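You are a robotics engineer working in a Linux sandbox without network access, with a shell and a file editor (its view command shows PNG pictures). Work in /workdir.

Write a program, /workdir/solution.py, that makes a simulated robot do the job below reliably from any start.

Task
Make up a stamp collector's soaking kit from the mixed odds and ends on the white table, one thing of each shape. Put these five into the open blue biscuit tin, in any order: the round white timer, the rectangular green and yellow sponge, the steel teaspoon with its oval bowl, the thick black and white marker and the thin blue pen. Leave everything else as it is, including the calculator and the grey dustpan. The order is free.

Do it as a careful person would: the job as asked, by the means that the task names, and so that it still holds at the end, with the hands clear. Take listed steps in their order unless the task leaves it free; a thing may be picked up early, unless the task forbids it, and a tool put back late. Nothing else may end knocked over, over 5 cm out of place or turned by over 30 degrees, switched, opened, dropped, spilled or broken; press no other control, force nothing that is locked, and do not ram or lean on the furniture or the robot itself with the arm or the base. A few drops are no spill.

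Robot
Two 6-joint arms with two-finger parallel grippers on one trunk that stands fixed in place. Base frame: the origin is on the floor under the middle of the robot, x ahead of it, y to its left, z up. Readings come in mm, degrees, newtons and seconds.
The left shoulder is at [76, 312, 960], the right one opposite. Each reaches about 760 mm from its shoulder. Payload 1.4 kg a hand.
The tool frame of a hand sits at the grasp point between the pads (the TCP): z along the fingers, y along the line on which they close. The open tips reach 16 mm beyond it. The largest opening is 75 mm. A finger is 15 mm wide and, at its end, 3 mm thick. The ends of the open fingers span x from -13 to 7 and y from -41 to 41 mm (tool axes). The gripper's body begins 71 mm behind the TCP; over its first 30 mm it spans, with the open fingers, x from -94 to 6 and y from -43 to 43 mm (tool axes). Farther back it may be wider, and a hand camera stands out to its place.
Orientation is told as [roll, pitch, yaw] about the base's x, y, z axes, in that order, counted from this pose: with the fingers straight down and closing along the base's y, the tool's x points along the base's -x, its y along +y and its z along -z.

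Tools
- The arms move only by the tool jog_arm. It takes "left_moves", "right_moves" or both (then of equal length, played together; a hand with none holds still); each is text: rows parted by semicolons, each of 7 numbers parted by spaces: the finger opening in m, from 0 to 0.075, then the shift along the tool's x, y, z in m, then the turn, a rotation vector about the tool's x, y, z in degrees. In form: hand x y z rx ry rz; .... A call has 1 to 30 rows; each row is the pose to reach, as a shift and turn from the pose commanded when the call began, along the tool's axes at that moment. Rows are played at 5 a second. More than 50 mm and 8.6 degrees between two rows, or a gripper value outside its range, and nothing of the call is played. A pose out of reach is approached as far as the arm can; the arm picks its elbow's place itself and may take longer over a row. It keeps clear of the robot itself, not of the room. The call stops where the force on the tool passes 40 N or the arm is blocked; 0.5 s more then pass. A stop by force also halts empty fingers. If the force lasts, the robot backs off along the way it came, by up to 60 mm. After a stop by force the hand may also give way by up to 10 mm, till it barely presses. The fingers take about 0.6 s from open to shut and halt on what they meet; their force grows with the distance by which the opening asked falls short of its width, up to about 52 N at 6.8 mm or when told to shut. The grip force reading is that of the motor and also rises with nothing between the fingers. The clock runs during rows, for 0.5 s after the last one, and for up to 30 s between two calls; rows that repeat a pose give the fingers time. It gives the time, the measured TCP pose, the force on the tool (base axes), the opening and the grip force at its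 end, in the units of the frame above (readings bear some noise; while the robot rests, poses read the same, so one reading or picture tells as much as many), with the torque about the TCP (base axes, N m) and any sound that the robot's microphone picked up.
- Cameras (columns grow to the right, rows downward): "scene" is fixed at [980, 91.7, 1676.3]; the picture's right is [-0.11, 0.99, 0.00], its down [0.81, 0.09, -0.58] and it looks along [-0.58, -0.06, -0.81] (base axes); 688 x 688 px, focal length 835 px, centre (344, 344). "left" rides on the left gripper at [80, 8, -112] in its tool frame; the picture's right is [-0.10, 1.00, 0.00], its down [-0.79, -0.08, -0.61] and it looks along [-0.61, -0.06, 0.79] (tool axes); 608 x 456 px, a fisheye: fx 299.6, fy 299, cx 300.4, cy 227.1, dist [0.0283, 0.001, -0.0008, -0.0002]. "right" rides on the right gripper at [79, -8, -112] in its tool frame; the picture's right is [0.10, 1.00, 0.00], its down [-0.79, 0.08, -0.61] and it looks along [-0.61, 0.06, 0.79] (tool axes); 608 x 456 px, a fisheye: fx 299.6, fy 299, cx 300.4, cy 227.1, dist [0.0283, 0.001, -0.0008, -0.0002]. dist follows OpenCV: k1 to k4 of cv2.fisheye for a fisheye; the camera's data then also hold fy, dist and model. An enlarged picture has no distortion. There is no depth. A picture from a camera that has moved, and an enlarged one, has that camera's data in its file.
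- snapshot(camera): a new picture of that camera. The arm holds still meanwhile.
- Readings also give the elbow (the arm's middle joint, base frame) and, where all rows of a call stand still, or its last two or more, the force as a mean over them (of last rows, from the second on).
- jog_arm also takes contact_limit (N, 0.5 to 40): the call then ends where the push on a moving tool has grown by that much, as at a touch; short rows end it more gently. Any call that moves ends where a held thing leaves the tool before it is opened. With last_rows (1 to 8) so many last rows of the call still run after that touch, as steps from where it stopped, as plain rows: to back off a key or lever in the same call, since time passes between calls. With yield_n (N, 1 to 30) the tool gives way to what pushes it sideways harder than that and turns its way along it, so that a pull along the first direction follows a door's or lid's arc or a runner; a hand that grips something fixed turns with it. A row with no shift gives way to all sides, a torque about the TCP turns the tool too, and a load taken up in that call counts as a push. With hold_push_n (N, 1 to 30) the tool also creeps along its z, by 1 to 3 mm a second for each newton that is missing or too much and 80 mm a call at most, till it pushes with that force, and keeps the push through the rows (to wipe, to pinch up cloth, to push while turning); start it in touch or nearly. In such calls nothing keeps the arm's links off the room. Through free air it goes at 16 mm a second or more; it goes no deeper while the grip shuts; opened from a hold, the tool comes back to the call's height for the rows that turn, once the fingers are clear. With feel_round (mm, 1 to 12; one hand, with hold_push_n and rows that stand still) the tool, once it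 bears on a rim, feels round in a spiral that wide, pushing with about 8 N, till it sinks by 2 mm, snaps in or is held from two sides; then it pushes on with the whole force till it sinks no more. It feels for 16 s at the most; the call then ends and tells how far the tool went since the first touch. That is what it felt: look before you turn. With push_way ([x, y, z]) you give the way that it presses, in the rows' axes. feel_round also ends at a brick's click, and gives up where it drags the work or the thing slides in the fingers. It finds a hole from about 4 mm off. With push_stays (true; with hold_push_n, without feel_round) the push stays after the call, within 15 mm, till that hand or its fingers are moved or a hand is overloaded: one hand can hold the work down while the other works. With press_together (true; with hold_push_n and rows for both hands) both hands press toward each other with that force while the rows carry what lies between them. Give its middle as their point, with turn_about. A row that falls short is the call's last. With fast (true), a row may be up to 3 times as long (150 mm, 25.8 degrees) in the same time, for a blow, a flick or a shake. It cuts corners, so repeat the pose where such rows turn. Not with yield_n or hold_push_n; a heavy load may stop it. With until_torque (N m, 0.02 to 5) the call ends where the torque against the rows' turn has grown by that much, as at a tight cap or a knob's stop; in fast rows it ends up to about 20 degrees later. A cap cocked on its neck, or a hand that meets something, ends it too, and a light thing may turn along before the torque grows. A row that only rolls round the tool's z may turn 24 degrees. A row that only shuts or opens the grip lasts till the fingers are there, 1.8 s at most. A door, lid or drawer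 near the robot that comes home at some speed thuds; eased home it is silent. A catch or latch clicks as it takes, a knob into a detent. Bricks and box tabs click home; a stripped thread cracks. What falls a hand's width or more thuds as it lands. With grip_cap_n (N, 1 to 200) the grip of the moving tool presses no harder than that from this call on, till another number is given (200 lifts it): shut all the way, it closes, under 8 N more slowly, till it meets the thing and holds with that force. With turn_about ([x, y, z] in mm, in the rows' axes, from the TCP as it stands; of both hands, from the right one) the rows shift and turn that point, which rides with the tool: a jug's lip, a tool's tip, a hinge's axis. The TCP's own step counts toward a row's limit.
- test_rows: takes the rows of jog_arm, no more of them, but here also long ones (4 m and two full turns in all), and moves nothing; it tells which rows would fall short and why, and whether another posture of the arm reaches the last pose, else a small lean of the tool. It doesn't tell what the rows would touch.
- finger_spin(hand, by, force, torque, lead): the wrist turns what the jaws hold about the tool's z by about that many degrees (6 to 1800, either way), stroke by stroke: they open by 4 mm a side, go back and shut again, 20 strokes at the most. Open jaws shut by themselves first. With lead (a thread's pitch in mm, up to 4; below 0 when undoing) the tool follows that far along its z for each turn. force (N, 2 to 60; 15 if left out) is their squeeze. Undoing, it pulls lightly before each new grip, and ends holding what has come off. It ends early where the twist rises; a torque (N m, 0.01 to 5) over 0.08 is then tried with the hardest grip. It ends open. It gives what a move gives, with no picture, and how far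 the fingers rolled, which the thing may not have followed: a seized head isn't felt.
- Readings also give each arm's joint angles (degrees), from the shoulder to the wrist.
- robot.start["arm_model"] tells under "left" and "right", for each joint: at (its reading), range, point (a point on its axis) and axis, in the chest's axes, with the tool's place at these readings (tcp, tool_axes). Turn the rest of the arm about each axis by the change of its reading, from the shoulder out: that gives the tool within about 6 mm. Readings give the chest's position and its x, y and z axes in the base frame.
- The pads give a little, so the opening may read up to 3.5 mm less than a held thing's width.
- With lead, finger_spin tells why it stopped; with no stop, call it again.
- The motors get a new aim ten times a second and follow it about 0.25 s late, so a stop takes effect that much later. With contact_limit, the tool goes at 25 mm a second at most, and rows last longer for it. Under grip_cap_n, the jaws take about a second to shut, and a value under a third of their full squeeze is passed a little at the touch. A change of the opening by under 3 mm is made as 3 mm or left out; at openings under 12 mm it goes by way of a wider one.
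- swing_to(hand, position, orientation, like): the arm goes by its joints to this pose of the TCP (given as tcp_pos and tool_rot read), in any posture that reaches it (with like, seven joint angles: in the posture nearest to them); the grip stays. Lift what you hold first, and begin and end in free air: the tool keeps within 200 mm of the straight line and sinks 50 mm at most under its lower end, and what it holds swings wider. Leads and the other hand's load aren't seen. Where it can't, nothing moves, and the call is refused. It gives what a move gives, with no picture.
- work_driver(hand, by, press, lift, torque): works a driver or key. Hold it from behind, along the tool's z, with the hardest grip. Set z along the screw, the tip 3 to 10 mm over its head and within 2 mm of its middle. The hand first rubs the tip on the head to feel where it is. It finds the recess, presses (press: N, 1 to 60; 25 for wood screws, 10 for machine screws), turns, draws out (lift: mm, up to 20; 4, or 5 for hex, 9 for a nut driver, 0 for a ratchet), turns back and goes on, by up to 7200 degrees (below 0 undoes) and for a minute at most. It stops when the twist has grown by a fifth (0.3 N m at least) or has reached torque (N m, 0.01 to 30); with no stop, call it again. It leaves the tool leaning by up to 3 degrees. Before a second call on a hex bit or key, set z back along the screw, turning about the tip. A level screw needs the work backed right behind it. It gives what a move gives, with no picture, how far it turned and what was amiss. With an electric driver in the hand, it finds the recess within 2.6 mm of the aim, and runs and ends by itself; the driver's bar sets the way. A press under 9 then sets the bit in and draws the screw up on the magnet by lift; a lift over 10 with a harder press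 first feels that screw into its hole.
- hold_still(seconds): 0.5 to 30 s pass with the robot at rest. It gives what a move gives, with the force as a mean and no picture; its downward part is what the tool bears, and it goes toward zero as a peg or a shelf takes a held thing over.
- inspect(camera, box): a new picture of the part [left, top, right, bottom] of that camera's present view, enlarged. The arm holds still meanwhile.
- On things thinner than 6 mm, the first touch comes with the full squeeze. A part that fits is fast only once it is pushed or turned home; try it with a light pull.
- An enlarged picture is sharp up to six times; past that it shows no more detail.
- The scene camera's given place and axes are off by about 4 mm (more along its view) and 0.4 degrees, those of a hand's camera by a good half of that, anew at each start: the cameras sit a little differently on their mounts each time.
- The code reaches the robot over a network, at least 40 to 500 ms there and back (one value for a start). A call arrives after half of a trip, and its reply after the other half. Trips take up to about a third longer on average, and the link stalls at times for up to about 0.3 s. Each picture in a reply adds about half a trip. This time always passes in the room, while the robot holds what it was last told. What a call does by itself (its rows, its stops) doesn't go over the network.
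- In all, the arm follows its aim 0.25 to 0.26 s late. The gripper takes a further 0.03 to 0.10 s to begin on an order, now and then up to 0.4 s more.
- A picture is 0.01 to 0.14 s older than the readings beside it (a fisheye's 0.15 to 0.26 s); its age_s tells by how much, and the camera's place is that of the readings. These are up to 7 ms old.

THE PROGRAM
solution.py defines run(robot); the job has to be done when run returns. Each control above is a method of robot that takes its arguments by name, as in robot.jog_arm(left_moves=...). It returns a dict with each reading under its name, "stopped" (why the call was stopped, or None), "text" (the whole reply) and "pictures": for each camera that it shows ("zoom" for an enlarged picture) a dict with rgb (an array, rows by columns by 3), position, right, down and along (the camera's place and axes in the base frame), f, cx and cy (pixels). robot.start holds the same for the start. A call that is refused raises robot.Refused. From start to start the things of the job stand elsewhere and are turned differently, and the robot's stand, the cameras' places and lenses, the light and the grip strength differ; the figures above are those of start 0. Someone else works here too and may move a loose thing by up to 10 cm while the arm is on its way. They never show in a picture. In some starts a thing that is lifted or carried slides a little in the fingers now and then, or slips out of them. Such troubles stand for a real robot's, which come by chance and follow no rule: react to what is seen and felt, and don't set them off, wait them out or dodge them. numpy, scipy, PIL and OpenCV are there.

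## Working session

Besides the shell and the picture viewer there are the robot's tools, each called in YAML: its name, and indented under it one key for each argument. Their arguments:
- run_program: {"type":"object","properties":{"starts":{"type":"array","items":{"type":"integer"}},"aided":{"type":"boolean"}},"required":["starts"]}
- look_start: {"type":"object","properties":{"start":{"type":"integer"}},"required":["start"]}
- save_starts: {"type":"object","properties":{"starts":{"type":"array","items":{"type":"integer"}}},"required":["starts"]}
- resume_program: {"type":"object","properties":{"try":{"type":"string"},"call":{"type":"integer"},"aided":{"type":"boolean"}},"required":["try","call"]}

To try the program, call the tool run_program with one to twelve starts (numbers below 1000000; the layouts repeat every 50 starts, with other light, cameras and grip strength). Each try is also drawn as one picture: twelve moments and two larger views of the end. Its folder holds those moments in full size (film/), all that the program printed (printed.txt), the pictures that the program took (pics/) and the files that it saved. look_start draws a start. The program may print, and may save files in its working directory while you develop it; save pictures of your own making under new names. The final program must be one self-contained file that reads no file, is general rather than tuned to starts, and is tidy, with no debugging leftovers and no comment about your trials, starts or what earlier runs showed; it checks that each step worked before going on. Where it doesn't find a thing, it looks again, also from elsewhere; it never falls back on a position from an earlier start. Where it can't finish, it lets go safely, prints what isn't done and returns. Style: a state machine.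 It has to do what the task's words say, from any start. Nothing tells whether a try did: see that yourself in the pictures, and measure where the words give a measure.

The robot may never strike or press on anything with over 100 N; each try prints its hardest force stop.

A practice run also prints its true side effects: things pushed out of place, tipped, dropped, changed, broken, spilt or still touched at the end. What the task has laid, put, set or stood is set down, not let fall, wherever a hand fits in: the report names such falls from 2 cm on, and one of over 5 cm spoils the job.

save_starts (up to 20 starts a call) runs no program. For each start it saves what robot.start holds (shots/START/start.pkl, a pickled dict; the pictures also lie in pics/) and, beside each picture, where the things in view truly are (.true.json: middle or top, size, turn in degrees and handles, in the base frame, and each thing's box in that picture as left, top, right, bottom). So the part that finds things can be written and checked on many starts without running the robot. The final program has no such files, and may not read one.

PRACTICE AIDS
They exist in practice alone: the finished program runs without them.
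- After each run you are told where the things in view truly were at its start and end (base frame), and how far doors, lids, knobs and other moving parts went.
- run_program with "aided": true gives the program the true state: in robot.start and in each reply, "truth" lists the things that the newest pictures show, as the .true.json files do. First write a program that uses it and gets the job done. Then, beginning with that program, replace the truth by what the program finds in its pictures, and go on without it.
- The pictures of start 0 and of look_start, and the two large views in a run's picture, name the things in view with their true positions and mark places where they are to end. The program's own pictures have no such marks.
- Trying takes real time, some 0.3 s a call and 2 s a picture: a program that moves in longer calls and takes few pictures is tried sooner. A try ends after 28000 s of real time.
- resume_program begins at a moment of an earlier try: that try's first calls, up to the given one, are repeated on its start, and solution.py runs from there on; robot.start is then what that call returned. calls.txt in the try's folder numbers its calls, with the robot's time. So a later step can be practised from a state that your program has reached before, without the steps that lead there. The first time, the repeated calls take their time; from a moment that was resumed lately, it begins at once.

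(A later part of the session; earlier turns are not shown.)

```bash
cd /workdir && f() { sed 's/ err \[[^]]*\]//; s/  */ /g; s/ rot \[[^]]*\]//; s/TRUE.*//; s/the commanded pose.*| time_s/ t/' | cut -c1-${1:-190}; }; grep -m1 -B3 -A8 '!! grip, sponge' runs/016_start71/out.txt | f 420; echo; echo == 76; grep -m1 -B9 -A8 '!! grip, teas' runs/016_start76/out.txt | f 330; echo == 70; grep -m1 -B12 -A16 '!! grip, marker' runs/016_start70/out.txt | f
```

```text
[91] GRIP sponge
 lower 8/12 6/9 -0/6 6/6 2/4 10/4 -> left -1.4 lat(tool) [ 1.2 2.4 -0.7] F [-0.8, -0.6, 1.9]
 STOP stopped in row 1 (right hand): the held thing left the tool;  t: 121.7 left_tcp_pos: [281.3, 437.5, 1023.9] left_tool_rot: [0.7, 0.0, 0.1] left_force: [-0.2, 0.3, 0.6] left_mean force: [-0.03, -0.15, -0.08] left_wrist_torque: [0.04, -0.02, -0.01] left_finger_gap: 74.9 left_finger_force: 0.0 left_joint angles: [-27.1, 6.2, 0.0, 88.0, 85.5, 90.6, -27.0] left_elbow: [103.1, 322.0, 1222.0] right_tcp_pos: [467.7, 82
!! grip, sponge: the right arm was stopped: stopped in row 1 (right hand): the held thing left the tool; the commanded pose is now the measured one
[98] RECOVER sponge
 fingers 49 -> 48.4 force 4.7 moved [ 0. -0. -0.1]
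 fingers 58.4 -> 58.8 force 2.8 moved [ 0.1 -0.2 0. ]
 SOUND ['heard: thud']
 fingers 75.0 -> 74.6 force 0.0 moved [0.1 0.2 0.4]
 reloc sponge [472. 81. 754.] was None 0.99/0.9 
 look#15 right +time0.92/1.0 +mark0.94/1.0 +dust0.79/0.8 +spon0.99/0.9 -spon*0.26/0.8 -spon*0.64/0.3 
[104] CHOOSE sponge

== 76
 reloc teaspoon [ 365. -196. 748.] was [ 353. -146. 750.] 0.93/0.7 
 look#3 right -spon0.68/0.8 +time0.95/0.7 -mark0.39/0.4 +teas0.93/0.7 
 look#4 right +bisc0.65/0.4 +spon0.54/0.4 +time0.98/0.5 +pen0.98/0.5 +teas0.88/1.0 
[8] AIM teaspoon
 lower 0/0 -> left -0.1 lat(tool) [-1.7 0.5 0.5] F [2.6, 0.6, -1.0]
 look#5 right +bisc0.68/0.3 +spon0.50/0.6 +time0.87/0.6 +pen0.99/0.5 +dust0.80/0.3 +teas0.72/1.0 
[10] GRIP teaspoon
 lower 1/9 11/9 4/4 3/4 0/4 0/4 -> left 1.8 lat(tool) [ 0.1 -1.3 -0. ] F [-2.1, -0.8, 7.8]
 STOP stopped in row 2 (right hand): the force on the tool passed its limit at 40 N (the readings are from after the stop);  t: 26.6 left_tcp_pos: [275.2, 446.9, 1022.6] left_tool_rot: [0.9, -0.2, -0.1] left_force: [-0.3, 0.2, 0.0] left_mean force: [0.08, -0.14, -0.15] left_wrist_torque: [0.03, 0.02, -0.02] left_finger_gap: 74.9
!! grip, teaspoon: the right arm was stopped: stopped in row 2 (right hand): the force on the tool passed its limit at 40 N (the readings are from after the stop); the commanded pose is now the measured one
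[17] RECOVER teaspoon
 fingers 0 -> 5.2 force 33.6 moved [0.1 0. 0. ]
 fingers 15.2 -> 15.0 force 0.1 moved [2. 1.2 0.3]
 fingers 75.0 -> 74.5 force 0.0 moved [0.4 0.4 1.6]
 reloc teaspoon [ 364. -200. 749.] was None 0.78/1.0 zoom
 look#6 right +bisc0.65/0.4 +spon0.79/1.0 +time0.92/0.7 +mark0.75/0.9 +dust0.70/0.4 +teas0.80/1.0 
[24] CHOOSE teaspoon
 grip teaspoon right cost 0.6 TIN xyz [ 363. -200. 767.] post [ 2. -16. -84.] slack 94 bank -0 open 34
== 70
[180] CHOOSE sponge
 grip marker left cost 3.8 RELAY xyz [667. 157. 774.] post [ 31. -9. -77.] slack 24 bank 28 open 38
[180] APPROACH marker
 look#32 left -bisc0.30/0.3 +spon*1.00/0.5 +time0.96/1.0 +mark0.82/1.0 +dust0.49/0.5 
[183] AIM marker
 lower 9/7 0/4 4/4 4/3 -> left -1.1 lat(tool) [-0.1 -0.5 -0.2] F [-6.6, 1.5, 0.0]
 look#33 left +spon*0.95/0.5 +time0.92/0.9 +mark0.82/1.0 +dust0.53/0.5 
[188] GRIP marker
 lower 7/11 10/8 6/4 -0/4 0/4 -> left 3.6 lat(tool) [-0.8 3.1 1.9] F [8.5, -1.2, 1.1]
 fingers 26 -> 26.1 force 0.1 moved [-1.3 1.2 -2.9]
 fingers 0 -> 16.5 force 28.8 moved [-0. 0.2 -1.6]
 STOP stopped in row 2 (left hand): the held thing left the tool;  t: 275.4 left_tcp_pos: [677.5, 153.1, 827.0] left_tool_rot: [30.3, -12.8, -98.4] left_force: [-12.5, 4.5, -1.0] left_wrist_
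!! grip, marker: the left arm was stopped: stopped in row 2 (left hand): the held thing left the tool; the commanded pose is now the measured one
[198] RECOVER marker
 fingers 0 -> 0.0 force 0.0 moved [0.4 0.9 0.5]
 fingers 30 -> 30.0 force 0.1 moved [ 0.4 -0.2 1.8]
 fingers 75.0 -> 75.0 force 0.1 moved [ 0.1 -0.8 0. ]
 reloc marker [704. 149. 753.] was None 0.85/1.0 
 look#34 left +bisc0.63/0.7 +spon*1.00/0.7 +time0.99/1.0 +pen0.47/0.5 +dust0.64/0.7 -teas0.00/0.0 +mark0.85/1.0 
[205] CHOOSE marker
 grip timer left cost 0.2 RELAY xyz [607. 229. 776.] post [28. 0. 0.] slack 43 bank 0 open 75
[205] APPROACH timer
 look#35 left +bisc0.77/0.9 +spon*0.88/0.5 +time0.89/1.0 +mark0.62/0.9 +dust0.68/0.6 
[207] AIM timer
 lower 0/0 5/7 -1/5 1/6 1/5 6/5 5/4 2/2 -> left -0.4 lat(tool) [-0.1 -0. 0.1] F [-2.1, 0.2, 1.6]
 look#36 left +bisc0.79/0.8 +spon*0.87/0.6 +time0.91/1.0 +mark0.63/0.7 +dust0.67/0.6 
[216] GRIP timer
 lower 15/16 18/16 14/12 4/6 7/5 -0/4 3/4 3/2 -> left -1.0 lat(tool) [ 1.3 -0.2 -0.7] F [0.8, 0.1, 0.9]
 fingers 0 -> 61.2 force 29.6 moved [-0. 0.2 -0.1]
```

```bash
cd /workdir && wc -l src/*.py && cat src/f_plan.py
```

```text
   92 src/a_geom.py
   81 src/b_shapes.py
  251 src/c_vision.py
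   96 src/d_body.py
  285 src/e_world.py
  229 src/f_plan.py
  183 src/g_arm.py
  294 src/h_job.py
 1511 total
# ---------------------------------------------------------------- planning grips and places

@dataclass(frozen=True)
class Handling:
    width: float     # where it is gripped
    gaps: tuple      # the finger gaps between which it is held
    openings: tuple  # of the fingers as they come down around it, the usual one first
    shut: float      # the opening asked for in the grip
    offsets: tuple   # grip points along its length
    height: float    # of its long axis
    tips: float      # how high above its bottom the fingertips stay
    bank: float      # how far the hand may well lean along its closing line
    edge: float      # how far aside of its long axis it touches the ground when it leans
    spot: tuple      # its place in the tin, away from the shoulder and to the left

    @property
    def release(self):
        return min(self.width + 13, FULL_OPENING)


FLAT_SPONGE = Handling(62, (47, 68), (75,), 49, (-26, 0, 26), 16, 7, 12, 31, (0, 28))
HANDLING = {
    PEN: Handling(10, (3, 16), (34, 22), 0, (-32, -12, 0, 12, 32), 5, 0, 24, 0, (0, -26)),
    MARKER: Handling(17, (9, 24), (38, 28, 22), 0, (-36, -15, 0, 15, 36), 8.5, 0, 28, 0, (0, -40)),
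    SPOON: Handling(5, (1.2, 12), (34, 20), 0, (-26, -2), 8, 0, 12, 8, (0, -50)),
    SPONGE: FLAT_SPONGE,
    SPONGE_UPSIDE_DOWN: FLAT_SPONGE,
    SPONGE_ON_EDGE: Handling(30, (18, 36), (60, 46), 20, (-26, 0, 26), 42, 30, 12, 15, (0, 58)),
    TIMER: Handling(62, (52, 68), (75,), 0, (0,), 15, 6, 4, 31, (2, 28)),
    TIMER_ON_SIDE: Handling(62, (52, 68), (75,), 0, (-14,), 31, 18, 16, 0, (2, 28)),
}
HIGHEST_FALL = 44.0
PITCHES = (4, 10, 16, 22, 28, 34, 40, 46)

# tool: the hand's pose. held: the thing's pose in tool axes once it is gripped.
Grip = namedtuple("Grip", "cost side tool held opening")
# at: where the thing comes to rest. fall: how far above that it is let go.
Place = namedtuple("Place", "cost tool at fall")
Move = namedtuple("Move", "grip to_tin")


def solid_pieces(shape):
    """Convex pieces of a thing that a hand or a carried thing could meet."""
    if shape is TIN:
        ring = lathe((TIN_RADIUS + 1, 85))
        return [np.array(pair) for pair in zip(ring, np.roll(ring, 1, axis=0))]
    if shape is PAN:
        wall = wire(np.array([(-153, 121, 3), (10, 121, 45), (61, 121, 45)]), 20.0)
        walls = [wall[i:i + 2] * (1, side, 1) for side in (-1, 1) for i in range(len(wall) - 1)]
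        return walls + [mirrored((58, 121, 46), (62, 121, 46)), PAN.parts[1].points]
    if shape is FUNNEL:
        return [lathe((66, 145))]
    if shape is PEN:
        return [rod(5, (-71, 2), (-58, 5), (71, 5))]
    return [part.points for part in shape.parts]


def underside(shape):
    """Points all over the bottom of a thing."""
    length, width, _ = shape.size
    if not shape.period:
        return lathe((width / 2, 0), (width / 3, 0), (width / 6, 0))[::3]
    if shape is SPOON:
        return np.vstack([grid(np.linspace(-70, 20, 12), (-3, 3), (0,)), lathe((14, 2), stretch=1.62, at=46)[::4]])
    return grid(np.linspace(-length / 2, length / 2, 14), np.linspace(-width / 2, width / 2, 2 + width // 12), (0,))


class Relief:
    """The height of everything known around a point."""

    def __init__(self, world, centre, reach, cell, without=None):
        self.corner, self.cell = np.asarray(centre[:2]) - reach, cell
        self.grown = {0: np.zeros((int(2 * reach / cell),) * 2, np.float32)}
        pieces = [apply(at, piece) for thing, at in world.at.items() if thing is not without
                  for piece in solid_pieces(world.form[thing])]
        for piece in sorted(pieces, key=lambda piece: piece[:, 2].max()):
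            cv2.fillConvexPoly(self.grown[0], cv2.convexHull(self.cells(piece)[:, ::-1].copy()), piece[:, 2].max())

    def cells(self, points):
        return np.round((points[..., :2] - self.corner) / self.cell).astype(np.int32)

    def heights(self, points, margin):
        """The height of the highest thing within a margin of each point."""
        if margin not in self.grown:
            self.grown[margin] = cv2.dilate(self.grown[0], disc(round(margin / self.cell)))
        cells = np.clip(self.cells(points), 0, len(self.grown[0]) - 1)
        return self.grown[margin][cells[..., 0], cells[..., 1]]

    def lift(self, points, margin):
        """How far each cloud of points has to rise to pass over everything with a margin."""
        return (self.heights(points, margin) - points[..., 2]).max(-1)


def reach_cost(slack_left):
    return np.where(slack_left < 0, np.inf, 4 * ramp(slack_left, 26, 0) ** 2)


def held_pose(shape, flip, pitch, offset):
    """Where a thing lies in a hand that grips it at a pitch, facing along it or (flipped) against it."""
    handling = HANDLING[shape]
    rotation = turn("ZY", np.stack(np.broadcast_arrays(flip, -np.asarray(pitch)), -1)) @ FINGERS_DOWN
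    position = np.multiply.outer(offset, (1.0, 0, 0)) - rotation @ PAD
    position[..., 2] = handling.tips - (rotation @ fingertips(0).T)[..., 2, :].min(-1)
    return inverse(pose(rotation, position))


def banked(shape, banks):
    """Rolls of a thing about its long axis."""
    axis = shifted(np.eye(4), HANDLING[shape].height * UP)
    return axis @ pose(turn("x", banks), np.zeros(3)) @ inverse(axis)


def grips(world, side, thing):
    """The ways in which a hand can grip a thing, the best first."""
    at, form = world.at[thing], world.form[thing]
    handling = HANDLING[form]
    steps = 1.6 * handling.bank // 4
    spins = (yaw_of(at),) if form.period else bearing(side, at[:3, 3]) + np.arange(-80, 100, 10)
    spin, flip, pitch, offset, bank = grid(spins, (0, 180), PITCHES, handling.offsets, 4 * np.arange(-steps, steps + 1)).T
    held = held_pose(form, flip, pitch, offset)
    base = np.maximum(world.floor(at[:3, 3]), at[2, 3] - 3)
    leaning = flat_pose(*at[:2, 3], base, spin) @ banked(form, bank)
    tool = leaning @ inverse(held)
    rise = base + handling.tips - apply(tool, fingertips(handling.width))[..., 2].min(-1)
    tool = shifted(tool, leaning[:, :3, 2] * (rise / leaning[:, 2, 2])[:, None])

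    cost = reach_cost(world.slack(side, tool)) + 3 * (bank / max(handling.bank, 12)) ** 2 + (offset / 28) ** 2
    cost += ((pitch - 16) / 30) ** 2 + (posture(side, tool)[:, 5] / 110) ** 2
    usable = np.flatnonzero(np.isfinite(cost))
    relief, found = Relief(world, at[:3, 3], 280.0, 1.0, without=thing), []
    for opening in handling.openings:
        points = apply(tool[usable], hand_points(opening))
        total = cost[usable] + (handling.openings[0] - opening) / 6
        for margin, price in ((0, np.inf), (2, 4.0), (4, 3.0), (7, 1.5), (12, 0.7)):
            total += np.where(relief.lift(points, margin) > 1 - margin / 2, price, 0.0)
        found += [Grip(c, side, tool[i], held[i], opening) for c, i in zip(total, usable) if np.isfinite(c)]
    return sorted(found, key=lambda grip: grip.cost)


def best_place(world, side, shape, held, poses, banks, cost, relief):
    """Picks among level poses of a thing on a floor, with the hand's banks and the costs so far, and lifts it clear."""
    below = apply(poses, underside(shape))
    floor = poses[0, 2, 3]
    support = np.maximum(relief.heights(below, 0), floor)
    rest = (support - below[..., 2]).max(-1)
    lift = np.maximum(rest, relief.lift(below, 4))
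    uneven = (support < support.max(-1, keepdims=True) - 4).mean(-1)
    cost = cost + rest / 25 + uneven * (30 if shape is TIMER else 2) + 1.2 * (relief.lift(below, 9) > lift + 20)
    settled = np.percentile(support, 30, axis=-1) - floor
    settled *= shape.size[1] > 40  # narrow things may roll off what is below them
    lift += HANDLING[shape].edge * abs(np.sin(np.radians(banks)))
    tool = shifted(poses, lift[:, None] * UP) @ banked(shape, banks) @ inverse(held)
    above = shifted(tool, (80 - lift[:, None]) * UP)
    cost += reach_cost(np.minimum(world.slack(side, tool), world.slack(side, above) + 10))
    chosen = np.argsort(cost + (lift - settled) / 8)[:4000]
    poses, tool, cost, lift, settled = (values[chosen] for values in (poses, tool, cost, lift, settled))

    points = apply(tool, hand_points(HANDLING[shape].release))
    extra = np.maximum(np.maximum(relief.lift(points, 5), floor - 2 - points[..., 2].min(-1)), 0)
    fall = lift + extra - settled
    cost += fall / 10 + np.maximum(fall - 12, 0) / 2 + 1.5 * (relief.lift(points, 10) > extra + 10)
    cost[fall > HIGHEST_FALL] = np.inf
    i = np.argmin(cost)
    return Place(cost[i], shifted(tool[i], extra[i] * UP), shifted(poses[i], settled[i] * UP), fall[i])


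def facing(held):
    """The turn about z from a held thing's length to the way that the hand points."""
    return yaw_of(inverse(held) @ pose(FINGERS_DOWN, np.zeros(3)))


def place_in_tin(world, side, shape, held, relief):
    handling, centre = HANDLING[shape], world.at[TIN][:3, 3]
    tin = flat_pose(*centre[:2], TABLE + TIN_FLOOR, bearing(side, centre))
    steps = np.arange(-66, 67, 4)
    x, y, swing, lean = grid(steps, steps, (-40, -24, -12, 0, 12, 24, 40), (0, 0.4, 0.7, 1)).T
    poses = flat_pose(x, y, 0.0, swing - facing(held))
    outward = -np.sign(np.sum(poses[:, :2, 1] * poses[:, :2, 3], axis=1))
    banks = -outward * lean * handling.bank
    inside = np.linalg.norm(apply(poses, underside(shape))[..., :2], axis=-1).max(-1) < TIN_RADIUS - 4
    cost = np.hypot(x - handling.spot[0], y - handling.spot[1]) / (10 if shape.period else 30)
    cost += abs(swing) / (16 if shape.period else 60) + 0.8 * lean
    return best_place(world, side, shape, held, tin @ poses[inside], banks[inside], cost[inside], relief)


def place_for_relay(world, side, shape, held, relief):
    """A place on the bare table from which the right hand can take a thing on to the tin."""
    centre = world.at[TIN][:3, 3]
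    x, y, heading = grid(np.arange(320, 600, 12), np.arange(-320, 120, 14), np.arange(-180, 180, 12)).T
    poses = flat_pose(x, y, TABLE, heading)
    bare = cv2.distanceTransform(np.pad(world.bare[1:-1, 1:-1], 1).astype(np.uint8), cv2.DIST_L2, 3) * MAP_CELL
    cells = np.round((apply(poses, underside(shape)[::3])[..., :2] - WORK_AREA[0]) / MAP_CELL).astype(int)
    room = bare[np.clip(cells[..., 0], 0, len(bare) - 1), np.clip(cells[..., 1], 0, bare.shape[1] - 1)].min(-1)
    poses, room = poses[room > 10], room[room > 10]
    if not len(poses):
        return Place(np.inf, None, None, 0.0)
    pitch = np.clip((np.linalg.norm(centre[:2] - SHOULDERS["right"][:2]) - 440) / 4.5, 16, 42)
    onward = []
    for flip in (0, 180):
        tool = poses @ inverse(held_pose(shape, flip, pitch, 0.0))
        crowded = relief.lift(apply(tool, hand_points(FULL_OPENING)[::4]), 14) > 0
        onward.append(reach_cost(world.slack("right", tool) - 10) + (posture("right", tool)[:, 5] / 70) ** 2 + 6 * crowded)
    cost = np.min(onward, axis=0) + 5 * ramp(room, 50, 10) ** 2 + (posture(side, poses @ inverse(held))[:, 5] / 110) ** 2
    return best_place(world, side, shape, held, poses, np.zeros(len(poses)), cost, relief)


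def plan_place(world, side, thing, held, to_tin):
    reach, cell, planner = (280.0, 1.0, place_in_tin) if to_tin else (460.0, 2.0, place_for_relay)
    return planner(world, side, world.form[thing], held, Relief(world, world.at[TIN][:3, 3], reach, cell, without=thing))


def plan_move(world, thing, tin_allowed, relay_allowed):
    """The grip to use next, and whether it takes the thing to the tin or only to a relay place."""
    options = {side: grips(world, side, thing) for side in SHOULDERS}
    best, best_cost, tried = None, np.inf, set()
    for grip in options["right"] if tin_allowed else ():
        kind = np.round(grip.held[[0, 0, 2], [2, 3, 3]] if world.form[thing].period else abs(grip.held[0, 2:3]), 2)
        if tuple(kind) not in tried and grip.cost < best_cost:
            tried.add(tuple(kind))
            cost = grip.cost + plan_place(world, "right", thing, grip.held, True).cost
            if cost < best_cost:
                best, best_cost = Move(grip, True), cost
    best_cost = best.grip.cost - 3 if best else np.inf
    for grip in options["left"][:4] + options["right"][:3] if relay_allowed else ():
        if grip.cost < best_cost:
            cost = grip.cost + plan_place(world, grip.side, thing, grip.held, False).cost / 4
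            if cost < best_cost:
                best, best_cost = Move(grip, False), cost
    return best
```

```bash
cd /workdir && cat src/g_arm.py
```

```text
# ---------------------------------------------------------------- moving an arm

PARKED = {"left": np.array([40.0, 300, 230, 10, 0, 0]), "right": np.array([-40.0, 300, 230, 10, 0, 0])}
ROWS_PER_CALL = 24
GRIP_FORCE, LEAST_SQUEEZE = 32.0, 1.0  # in N
UNSEEN_CLUTTER = 25.0
STICKING = 26.0    # the most that joint friction swallows of a move
LIGHT_TOUCH = 5.0  # how far the command may lie beyond what the hand touches
HELD_SPREAD = np.array([1.0, 4, 1.5, 1.5, 1, 1.5])
SWINGS = (-10, 10, -20, 20, -32, 32, -45, 45)


class Trouble(Exception):
    """A step didn't work."""


class Arm:
    """One arm with its gripper and camera. Moves are counted from where it is read to be, so its lag cancels."""

    def __init__(self, robot, side, world):
        self.robot, self.side, self.world = robot, side, world
        self.opening = FULL_OPENING
        self.load, self.held = None, None  # the form of the thing in the hand, and its pose in tool axes
        self.parked = side == "left"
        self.note(robot.start)
        view = View(robot.start["pictures"][side])
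        self.told_mount = inverse(self.reading) @ view.camera
        self.mount = shifted(self.told_mount, -finger_offset(view.seen_from(self.told_mount), self.gap))

    def note(self, reply):
        self.reading = pose(turn("xyz", reply[f"{self.side}_tool_rot"]) @ FINGERS_DOWN, reply[f"{self.side}_tcp_pos"])
        self.gap, self.squeeze = reply[f"{self.side}_finger_gap"], reply[f"{self.side}_finger_force"]

    @property
    def tool(self):
        return self.world.corrected(self.side, self.reading)

    def points(self):
        """Points on the hand and on what it holds, with room for that to slide down, in tool axes."""
        hand = hand_points(max(self.gap, self.opening))
        if not self.load:
            return hand
        return np.vstack([hand, apply(self.held, underside(self.load) - self.load.size[2] / 4 * UP)])

    # -- seeing

    def shot(self, box=None, white=None, picture=None):
        """A picture in tool axes, with the hand masked out. The pose of the held thing is measured in it."""
        view = View(picture or take_picture(self.robot, self.side, box), white)
        self.reading = view.camera @ inverse(self.told_mount)
        view = view.seen_from(self.mount)
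        for part in hand_bodies(self.gap):
            view.block(part)
        if self.load:
            self.find_load(view)
            view.block(self.load.points(self.held))
        return Shot(self.side, view, self.reading, self.mount, self.shot)

    def look(self, on_table=(), in_tin=(), picture=None):
        return self.world.observe(self.shot(picture=picture), on_table, in_tin)

    def find_load(self, view):
        """Measures how the held thing lies. It may have slid down, or swung about the pads."""
        about_pads, unmoved = shifted(self.held, -PAD), shifted(np.eye(4), PAD)
        shape = self.load.moved(about_pads)
        guesses = [shifted(unmoved, -slide * self.held[:3, 2]) for slide in range(7, shape.size[2] - 15, 7)]
        guesses += [pose(turn("y", swing), PAD) for swing in SWINGS if shape.period]
        still, *moved = (fit(view, shape, guess, HELD_SPREAD) for guess in (unmoved, *guesses))
        best = max(moved, key=lambda sighting: sighting.merit)
        best = best if best.merit > still.merit + 0.1 else still
        if best.beats(shape.sure):
            self.held = best.pose @ about_pads

    # -- moving

    def play(self, path, **options):
        """Plays a chain of readings that begins with the present one."""
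        self.parked = False
        for first in range(0, len(path) - 1, ROWS_PER_CALL):
            steps = inverse(path[first]) @ path[first + 1:first + 1 + ROWS_PER_CALL]
            rows = np.c_[np.full(len(steps), self.opening / 1000), steps[:, :3, 3] / 1000,
                         Rotation.from_matrix(steps[:, :3, :3]).as_rotvec(degrees=True)]
            text = ";".join(" ".join(f"{value:.5f}" for value in row) for row in rows)
            reply = self.robot.jog_arm(**{f"{self.side}_moves": text}, **options)
            self.note(reply)
            if reply["stopped"]:
                raise Trouble(f"the {self.side} arm was stopped: {reply['stopped']}")

    def follow(self, postures, step):
        """Goes through postures in rows of about a step's length, drawing in those that are out of reach."""
        for _ in range(3):
            postures[:, 1] -= np.clip(3 - slack(self.side, tool_in(self.side, postures)), 0, 15) * (postures[:, 1] > 350)
        postures = np.vstack([posture(self.side, self.reading), postures])
        tools = tool_in(self.side, postures)
        turns = np.degrees(Rotation.from_matrix((inverse(tools[:-1]) @ tools[1:])[:, :3, :3]).magnitude())
        turns = np.maximum(turns, abs(np.diff(postures[:, [0, 3, 4, 5]], axis=0)).max(1))
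        lengths = np.linalg.norm(np.diff(tools[:, :3, 3], axis=0), axis=1)
        run = np.r_[0, np.cumsum(np.maximum(lengths / step, turns / 6.5) + 1e-6)]
        rows = np.linspace(0, run[-1], int(run[-1]) + 2)
        self.play(tool_in(self.side, np.stack([np.interp(rows, run, column) for column in postures.T], 1)))
        self.world.loosen(self.side, ERROR_PER_ROW * np.sqrt(run[-1] * step / 30))

    def posture_for(self, tool):
        return posture(self.side, self.world.as_read(self.side, tool))

    def glide(self, tool, step=20.0):
        self.follow(self.posture_for(tool)[None], step)

    def rise(self, height):
        """Straight up until the TCP is at a height."""
        goal = shifted(self.tool, (height - self.tool[2, 3]) * UP)
        for _ in range(4):
            if self.tool[2, 3] < height - 6:
                self.glide(goal)

    def travel(self, goal):
        """Goes to a pose, over all that lies between."""
        relief = Relief(self.world, (self.tool[:3, 3] + goal[:3, 3]) / 2, 600.0, 3.0)
        postures = np.linspace(posture(self.side, self.reading), self.posture_for(goal), 25)
        points = apply(self.world.corrected(self.side, tool_in(self.side, postures)), self.points())
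        ground = TABLE + UNSEEN_CLUTTER * (np.linalg.norm(goal[:2, 3] - self.tool[:2, 3]) > 70)
        lifts = np.maximum(np.maximum(relief.heights(points, 18), ground) + 22 - points[..., 2], 0).max(-1)
        lifts = np.max([np.pad(lifts, 2)[i:i + len(lifts)] for i in range(5)], axis=0)
        self.rise(self.tool[2, 3] + lifts[0])
        postures[:, 2] += lifts
        postures[0] = posture(self.side, self.reading)
        self.follow(postures[1:], 28.0 if self.load else 38.0)
        for _ in range(3):
            miss = twist_between(self.tool, goal)
            if np.linalg.norm(miss[3:]) > 9 or np.linalg.norm(miss[:3]) > 3:
                self.glide(goal)

    def hover_over(self, tool, clearance):
        """The pose above another from which the hand can come straight down to it."""
        relief = Relief(self.world, tool[:3, 3], 300.0, 2.0)
        points = apply(tool, self.points())
        lift = (np.maximum(relief.heights(points, 22), TABLE) - points[..., 2]).max()
        return shifted(tool, (max(lift, 0.0) + clearance) * UP)

    def lower(self, goal, overrun):
        """Comes down to a pose in steps, and by overrun beyond it, until it touches. Gives its height above the pose."""
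        if np.linalg.norm(self.tool[:2, 3] - goal[:2, 3]) > 5:
            self.glide(shifted(goal, (self.tool[2, 3] - goal[2, 3]) * UP))
        start, missing = self.tool[2, 3], 0.0
        for _ in range(24):
            before = self.tool[2, 3] - goal[2, 3]
            if before < 1.0 - overrun:
                break
            step = min(max(before / 2.5, 4.0), 16.0, max(before + overrun, 2.0))
            self.glide(shifted(goal, (before - step) * UP), 10.0)
            gained = before - (self.tool[2, 3] - goal[2, 3])
            missing = missing + step - max(gained, 0.0) if gained < 0.5 * step else 0.0
            moving = start - self.tool[2, 3] > 4.0
            if missing > (np.clip(2 * before, LIGHT_TOUCH, STICKING) if moving else STICKING):
                break
        if missing > 2 * LIGHT_TOUCH:
            self.glide(shifted(self.tool, (missing - LIGHT_TOUCH) * UP))
        return self.tool[2, 3] - goal[2, 3]

    def holds(self, form):
        least, most = HANDLING[form].gaps
        return least < self.gap < most and self.squeeze > LEAST_SQUEEZE

    def set_fingers(self, opening, **options):
        self.opening = opening
        self.play(np.array([self.reading] * 3), **options)

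    def let_go(self):
        """Opens the fingers no wider than is needed."""
        opening = HANDLING[self.load].release if self.load else min(max(self.gap + 10, self.opening), FULL_OPENING)
        self.load = None
        self.set_fingers(opening)

    def withdraw(self, height):
        """Rises, slowly at first so that nothing comes along, and opens fully."""
        self.glide(shifted(self.tool, np.clip(height - self.tool[2, 3], 0, 40) * UP), 7.0)
        self.rise(height)
        self.set_fingers(FULL_OPENING)

    def park(self):
        if not self.parked:
            self.travel(self.world.corrected(self.side, tool_in(self.side, PARKED[self.side])))
            self.parked = True
```

```bash
cd /workdir && cat src/h_job.py
```

```text
# ---------------------------------------------------------------- the job

FAILURES_PER_THING, FAILURES_IN_ALL, INSPECTIONS = 8, 30, 3
DETOUR = 7.0  # the cost of taking a thing out of its turn
# Where a hand looks from in a search: its side, then the wrist's bearing and distance from the shoulder.
LOOKOUTS = (("right", 28, 290), ("right", 20, 450), ("right", -15, 360), ("left", -20, 420), ("left", -42, 300),
            ("right", 48, 380), ("left", 0, 330))


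class State(Enum):
    SURVEY = auto()
    CHOOSE = auto()
    SEARCH = auto()
    APPROACH = auto()
    AIM = auto()
    GRIP = auto()
    CARRY = auto()
    SET_DOWN = auto()
    VERIFY = auto()
    RECOVER = auto()
    INSPECT = auto()
    GIVE_UP = auto()
    REPORT = auto()
    DONE = auto()


class Goal(Enum):
    """Where a held thing is to be laid."""
    TIN = auto()
    RELAY = auto()
    BACK = auto()


class Job:
    """The state machine. Each state is the method of its name, which gives the next state."""

    def __init__(self, robot):
        self.robot, self.world = robot, World()
        self.scene = SceneCamera(robot, self.world)
        self.arms = {side: Arm(robot, side, self.world) for side in SHOULDERS}
        self.arm, self.thing = self.arms["right"], KIT[0]
        self.chosen_grip = self.place = self.hover_height = None
        self.goals = []  # the goals left to try for the thing in hand, the next one first
        self.failures, self.relays, self.inspections = Counter(), Counter(), 0

    def run(self):
        state = State.SURVEY
        while state is not State.DONE:
            try:
                state = getattr(self, state.name.lower())()
            except (Trouble, self.robot.Refused) as trouble:
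                print(f"{state.name.lower()}, {self.thing.name}: {trouble}")
                self.failures[self.thing] += 1
                if state is State.GIVE_UP:
                    state = State.REPORT
                else:
                    state = State.RECOVER if self.failures.total() < FAILURES_IN_ALL else State.GIVE_UP

    # -- helpers

    @property
    def form(self):
        return self.world.form[self.thing]

    def unknown(self):
        return [thing for thing in SHAPES if thing not in self.world.at]

    def lost(self):
        """The things that might have fallen into the tin."""
        return self.world.touched.intersection(self.unknown())

    def take_arm(self, side):
        for other in self.arms.values():
            if other.side != side:
                other.park()
        self.arm = self.arms[side]

    def park_arms(self):
        for arm in self.arms.values():
            arm.park()

    def go_to_lookout(self, side, azimuth, distance):
        self.take_arm(side)
        self.arm.travel(tool_in(side, np.array([azimuth, distance, 130.0, 28, 0, 0])))

    def check_load(self):
        if not self.arm.holds(self.form):
            raise Trouble(f"not held: the fingers stand at {self.arm.gap:.0f} mm with {self.arm.squeeze:.0f} N")

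    def come_down(self, tool, overrun, tolerance):
        left_over = self.arm.lower(tool, overrun)
        if left_over > tolerance:
            raise Trouble(f"the hand met something {left_over:.0f} mm early")

    def place_for_load(self):
        goal, arm = self.goals[0], self.arm
        if goal is Goal.BACK:
            return Place(0.0, self.chosen_grip.tool, self.chosen_grip.tool @ arm.held, 0.0)
        return plan_place(self.world, arm.side, self.thing, arm.held, goal is Goal.TIN)

    # -- states

    def survey(self):
        """Finds the things in the pictures of the start."""
        pictures = self.robot.start["pictures"]
        self.scene.look([thing for thing in SHAPES if thing is not SPOON], picture=pictures["scene"])
        for side in ("right", "left"):
            self.arms[side].look(self.unknown(), picture=pictures[side])
        return State.CHOOSE

    def choose(self):
        """Picks the next thing, the hand and the grip. A thing that is hard to grip waits for those around it."""
        pending = [thing for thing in KIT if not self.world.packed(thing) and self.failures[thing] < FAILURES_PER_THING]
        if not pending:
            return State.INSPECT
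        pending.sort(key=lambda thing: (thing is TIMER, self.failures[thing] // 4))
        self.thing = pending[0]
        if self.thing not in self.world.at or TIN not in self.world.at:
            return State.SEARCH
        best, best_cost = None, np.inf
        for thing in pending:
            detour = DETOUR * (thing is not pending[0])
            if thing in self.world.at and detour < best_cost:
                tin_allowed = thing is not TIMER or len(pending) == 1  # it would be in the hand's way there
                move = plan_move(self.world, thing, tin_allowed, self.relays[thing] <= self.failures[thing])
                if move and move.grip.cost + detour < best_cost:
                    self.thing, best, best_cost = thing, move, move.grip.cost + detour
        if best is None:
            del self.world.at[self.thing]
            raise Trouble("no way to grip it and to lay it down")
        self.chosen_grip = best.grip
        self.goals = [Goal.TIN, Goal.TIN] * best.to_tin + [Goal.RELAY, Goal.RELAY, Goal.BACK]
        self.take_arm(best.grip.side)
        return State.APPROACH

    def search(self):
        """Looks for the thing and the tin with the fixed camera, then with the hands from one place after another."""
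        def found_by(camera):
            camera.look(self.unknown(), self.lost())
            return self.thing in self.world.at and TIN in self.world.at

        self.park_arms()
        if found_by(self.scene):
            return State.CHOOSE
        for lookout in LOOKOUTS:
            self.go_to_lookout(*lookout)
            if found_by(self.arm):
                return State.CHOOSE
        self.failures[self.thing] += 2
        raise Trouble("not found")

    def approach(self):
        """Hovers over the thing until the hand's own picture puts it right under the grip."""
        arm, thing = self.arm, self.thing
        for _ in range(4):
            arm.travel(arm.hover_over(self.chosen_grip.tool, 26.0))
            if thing not in arm.look([thing]):
                del self.world.at[thing]
                raise Trouble("not where it was")
            before = self.chosen_grip
            alike = [grip for grip in grips(self.world, arm.side, thing) if np.allclose(grip.held, before.held)]
            if not alike:
                return State.CHOOSE
            self.chosen_grip = min(alike, key=lambda grip: grip.cost + separation(grip.tool, before.tool)[1] / 8)
            if self.chosen_grip.cost > before.cost + 4:
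                return State.CHOOSE
            aside, turned = separation(arm.tool, self.chosen_grip.tool)
            if aside < 22 and turned < 8:
                return State.AIM
        raise Trouble("the hand doesn't settle over it")

    def aim(self):
        """Comes down until the fingertips are just above the thing, and centres them on it by another picture."""
        arm, thing, form = self.arm, self.thing, self.form
        self.hover_height = arm.tool[2, 3]
        self.world.touched.add(thing)
        arm.opening = self.chosen_grip.opening
        headroom = (form.size[2] + 9 - HANDLING[form].tips) * UP
        self.come_down(shifted(self.chosen_grip.tool, headroom), 0.0, 9.0)
        for _ in range(3):
            before = self.world.at[thing]
            arm.look([thing])
            aside, turned = separation(before, self.world.at[thing])
            if self.form is not form or aside > 20 or (form.period and turned > 10):
                raise Trouble("it has moved")
            tool = shifted(self.chosen_grip.tool, (self.world.at[thing] - before)[:3, 3] * [1, 1, 0])
            self.chosen_grip = self.chosen_grip._replace(tool=tool)
            if abs((arm.tool - tool)[:2, 3] @ tool[:2, 1]) < (arm.opening - HANDLING[form].width) / 6:
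                break
            arm.glide(shifted(tool, headroom), 5.0)
        return State.GRIP

    def grip(self):
        """Comes down around the thing, shuts the fingers and lifts it."""
        arm, grip, handling = self.arm, self.chosen_grip, HANDLING[self.form]
        lower_finger = (grip.opening - handling.width) / 2 * abs(grip.tool[2, 1])
        self.come_down(grip.tool, 0.0 if handling.tips else 4.0, 9.0 + lower_finger)
        if lower_finger > handling.tips + 2:  # it has met the ground early, and rises as the fingers close
            arm.set_fingers(handling.width + 9)
            arm.glide(shifted(grip.tool, -3 * UP))
        self.world.take_away(self.thing)
        arm.set_fingers(handling.shut, grip_cap_n=GRIP_FORCE)
        self.check_load()
        arm.load, arm.held = self.form, grip.held
        arm.rise(self.hover_height)
        self.check_load()
        arm.look()
        return State.CARRY

    def carry(self):
        """Hovers over the place until the hand's own picture puts it right under the thing."""
        arm, checked = self.arm, False
        for _ in range(5):
            self.place = self.place_for_load()
            if not np.isfinite(self.place.cost):
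                raise Trouble("no place for it")
            aside, turned = separation(arm.tool, self.place.tool)
            if checked and aside < 25 and turned < 15:
                return State.SET_DOWN
            arm.travel(arm.hover_over(self.place.tool, 24.0))
            self.check_load()
            needed = {TIN} if self.goals[0] is Goal.TIN else set()
            checked = needed <= arm.look(needed)
            if not checked:
                self.scene.look(needed)
        raise Trouble("the hand doesn't settle over its place")

    def set_down(self):
        """Lowers the thing until it rests, and lets go."""
        arm, place = self.arm, self.place
        self.hover_height = arm.tool[2, 3]
        last_try = self.goals.count(self.goals[0]) == 1
        self.come_down(place.tool, 7.0 if place.fall < 3 else 0.0, max(HIGHEST_FALL - place.fall, 4) if last_try else 16)
        self.check_load()
        at = arm.tool @ arm.held
        arm.let_go()
        self.world.put(self.thing, flat_pose(*at[:2, 3], place.at[2, 3], yaw_of(at)), JUST_LAID)
        arm.withdraw(self.hover_height)
        return State.VERIFY

    def verify(self):
        """Looks whether the thing lies where it was laid. If it isn't seen in the tin, it is sought outside."""
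        if self.goals[0] is not Goal.TIN:
            self.relays[self.thing] += 1
            self.arm.look([self.thing])
        elif self.thing not in self.arm.look(in_tin=self.world.contents()):
            self.scene.look([self.thing])
        return State.CHOOSE

    def recover(self):
        """Goes on to the next goal with a thing that is still held; else draws back and looks for it."""
        arm, thing = self.arm, self.thing
        arm.set_fingers(arm.opening)
        if arm.load and arm.holds(arm.load):
            self.goals.pop(0)
            return State.CARRY if self.goals else State.GIVE_UP
        arm.let_go()
        arm.withdraw(TABLE + 140)
        if thing not in self.world.at or not self.world.packed(thing):
            arm.look([thing], self.world.touched & {thing})
        return State.CHOOSE

    def inspect(self):
        """Takes the hands away and makes sure that nothing of the kit lies outside the tin."""
        packed = self.world.contents()
        self.go_to_lookout(*LOOKOUTS[0])
        self.arm.look(KIT)
        self.park_arms()
        self.scene.look((TIN, *KIT), self.lost())
        self.inspections += 1
        strayed = not set(packed) <= set(self.world.contents())
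        return State.CHOOSE if strayed and self.inspections < INSPECTIONS else State.REPORT

    def give_up(self):
        """Lowers what is still held onto whatever is below it, and takes the hands away."""
        arm = self.arm
        if arm.load:
            lowest = apply(arm.tool, arm.points())[:, 2].min()
            arm.lower(shifted(arm.tool, (TABLE - lowest) * UP), 22.0)
        arm.let_go()
        arm.withdraw(TABLE + 140)
        self.park_arms()
        return State.REPORT

    def report(self):
        missing = [thing.name for thing in KIT if not self.world.packed(thing)]
        print("Not in the tin: " + ", ".join(missing) if missing else "All five things are in the tin.")
        return State.DONE


def run(robot):
    Job(robot).run()
```

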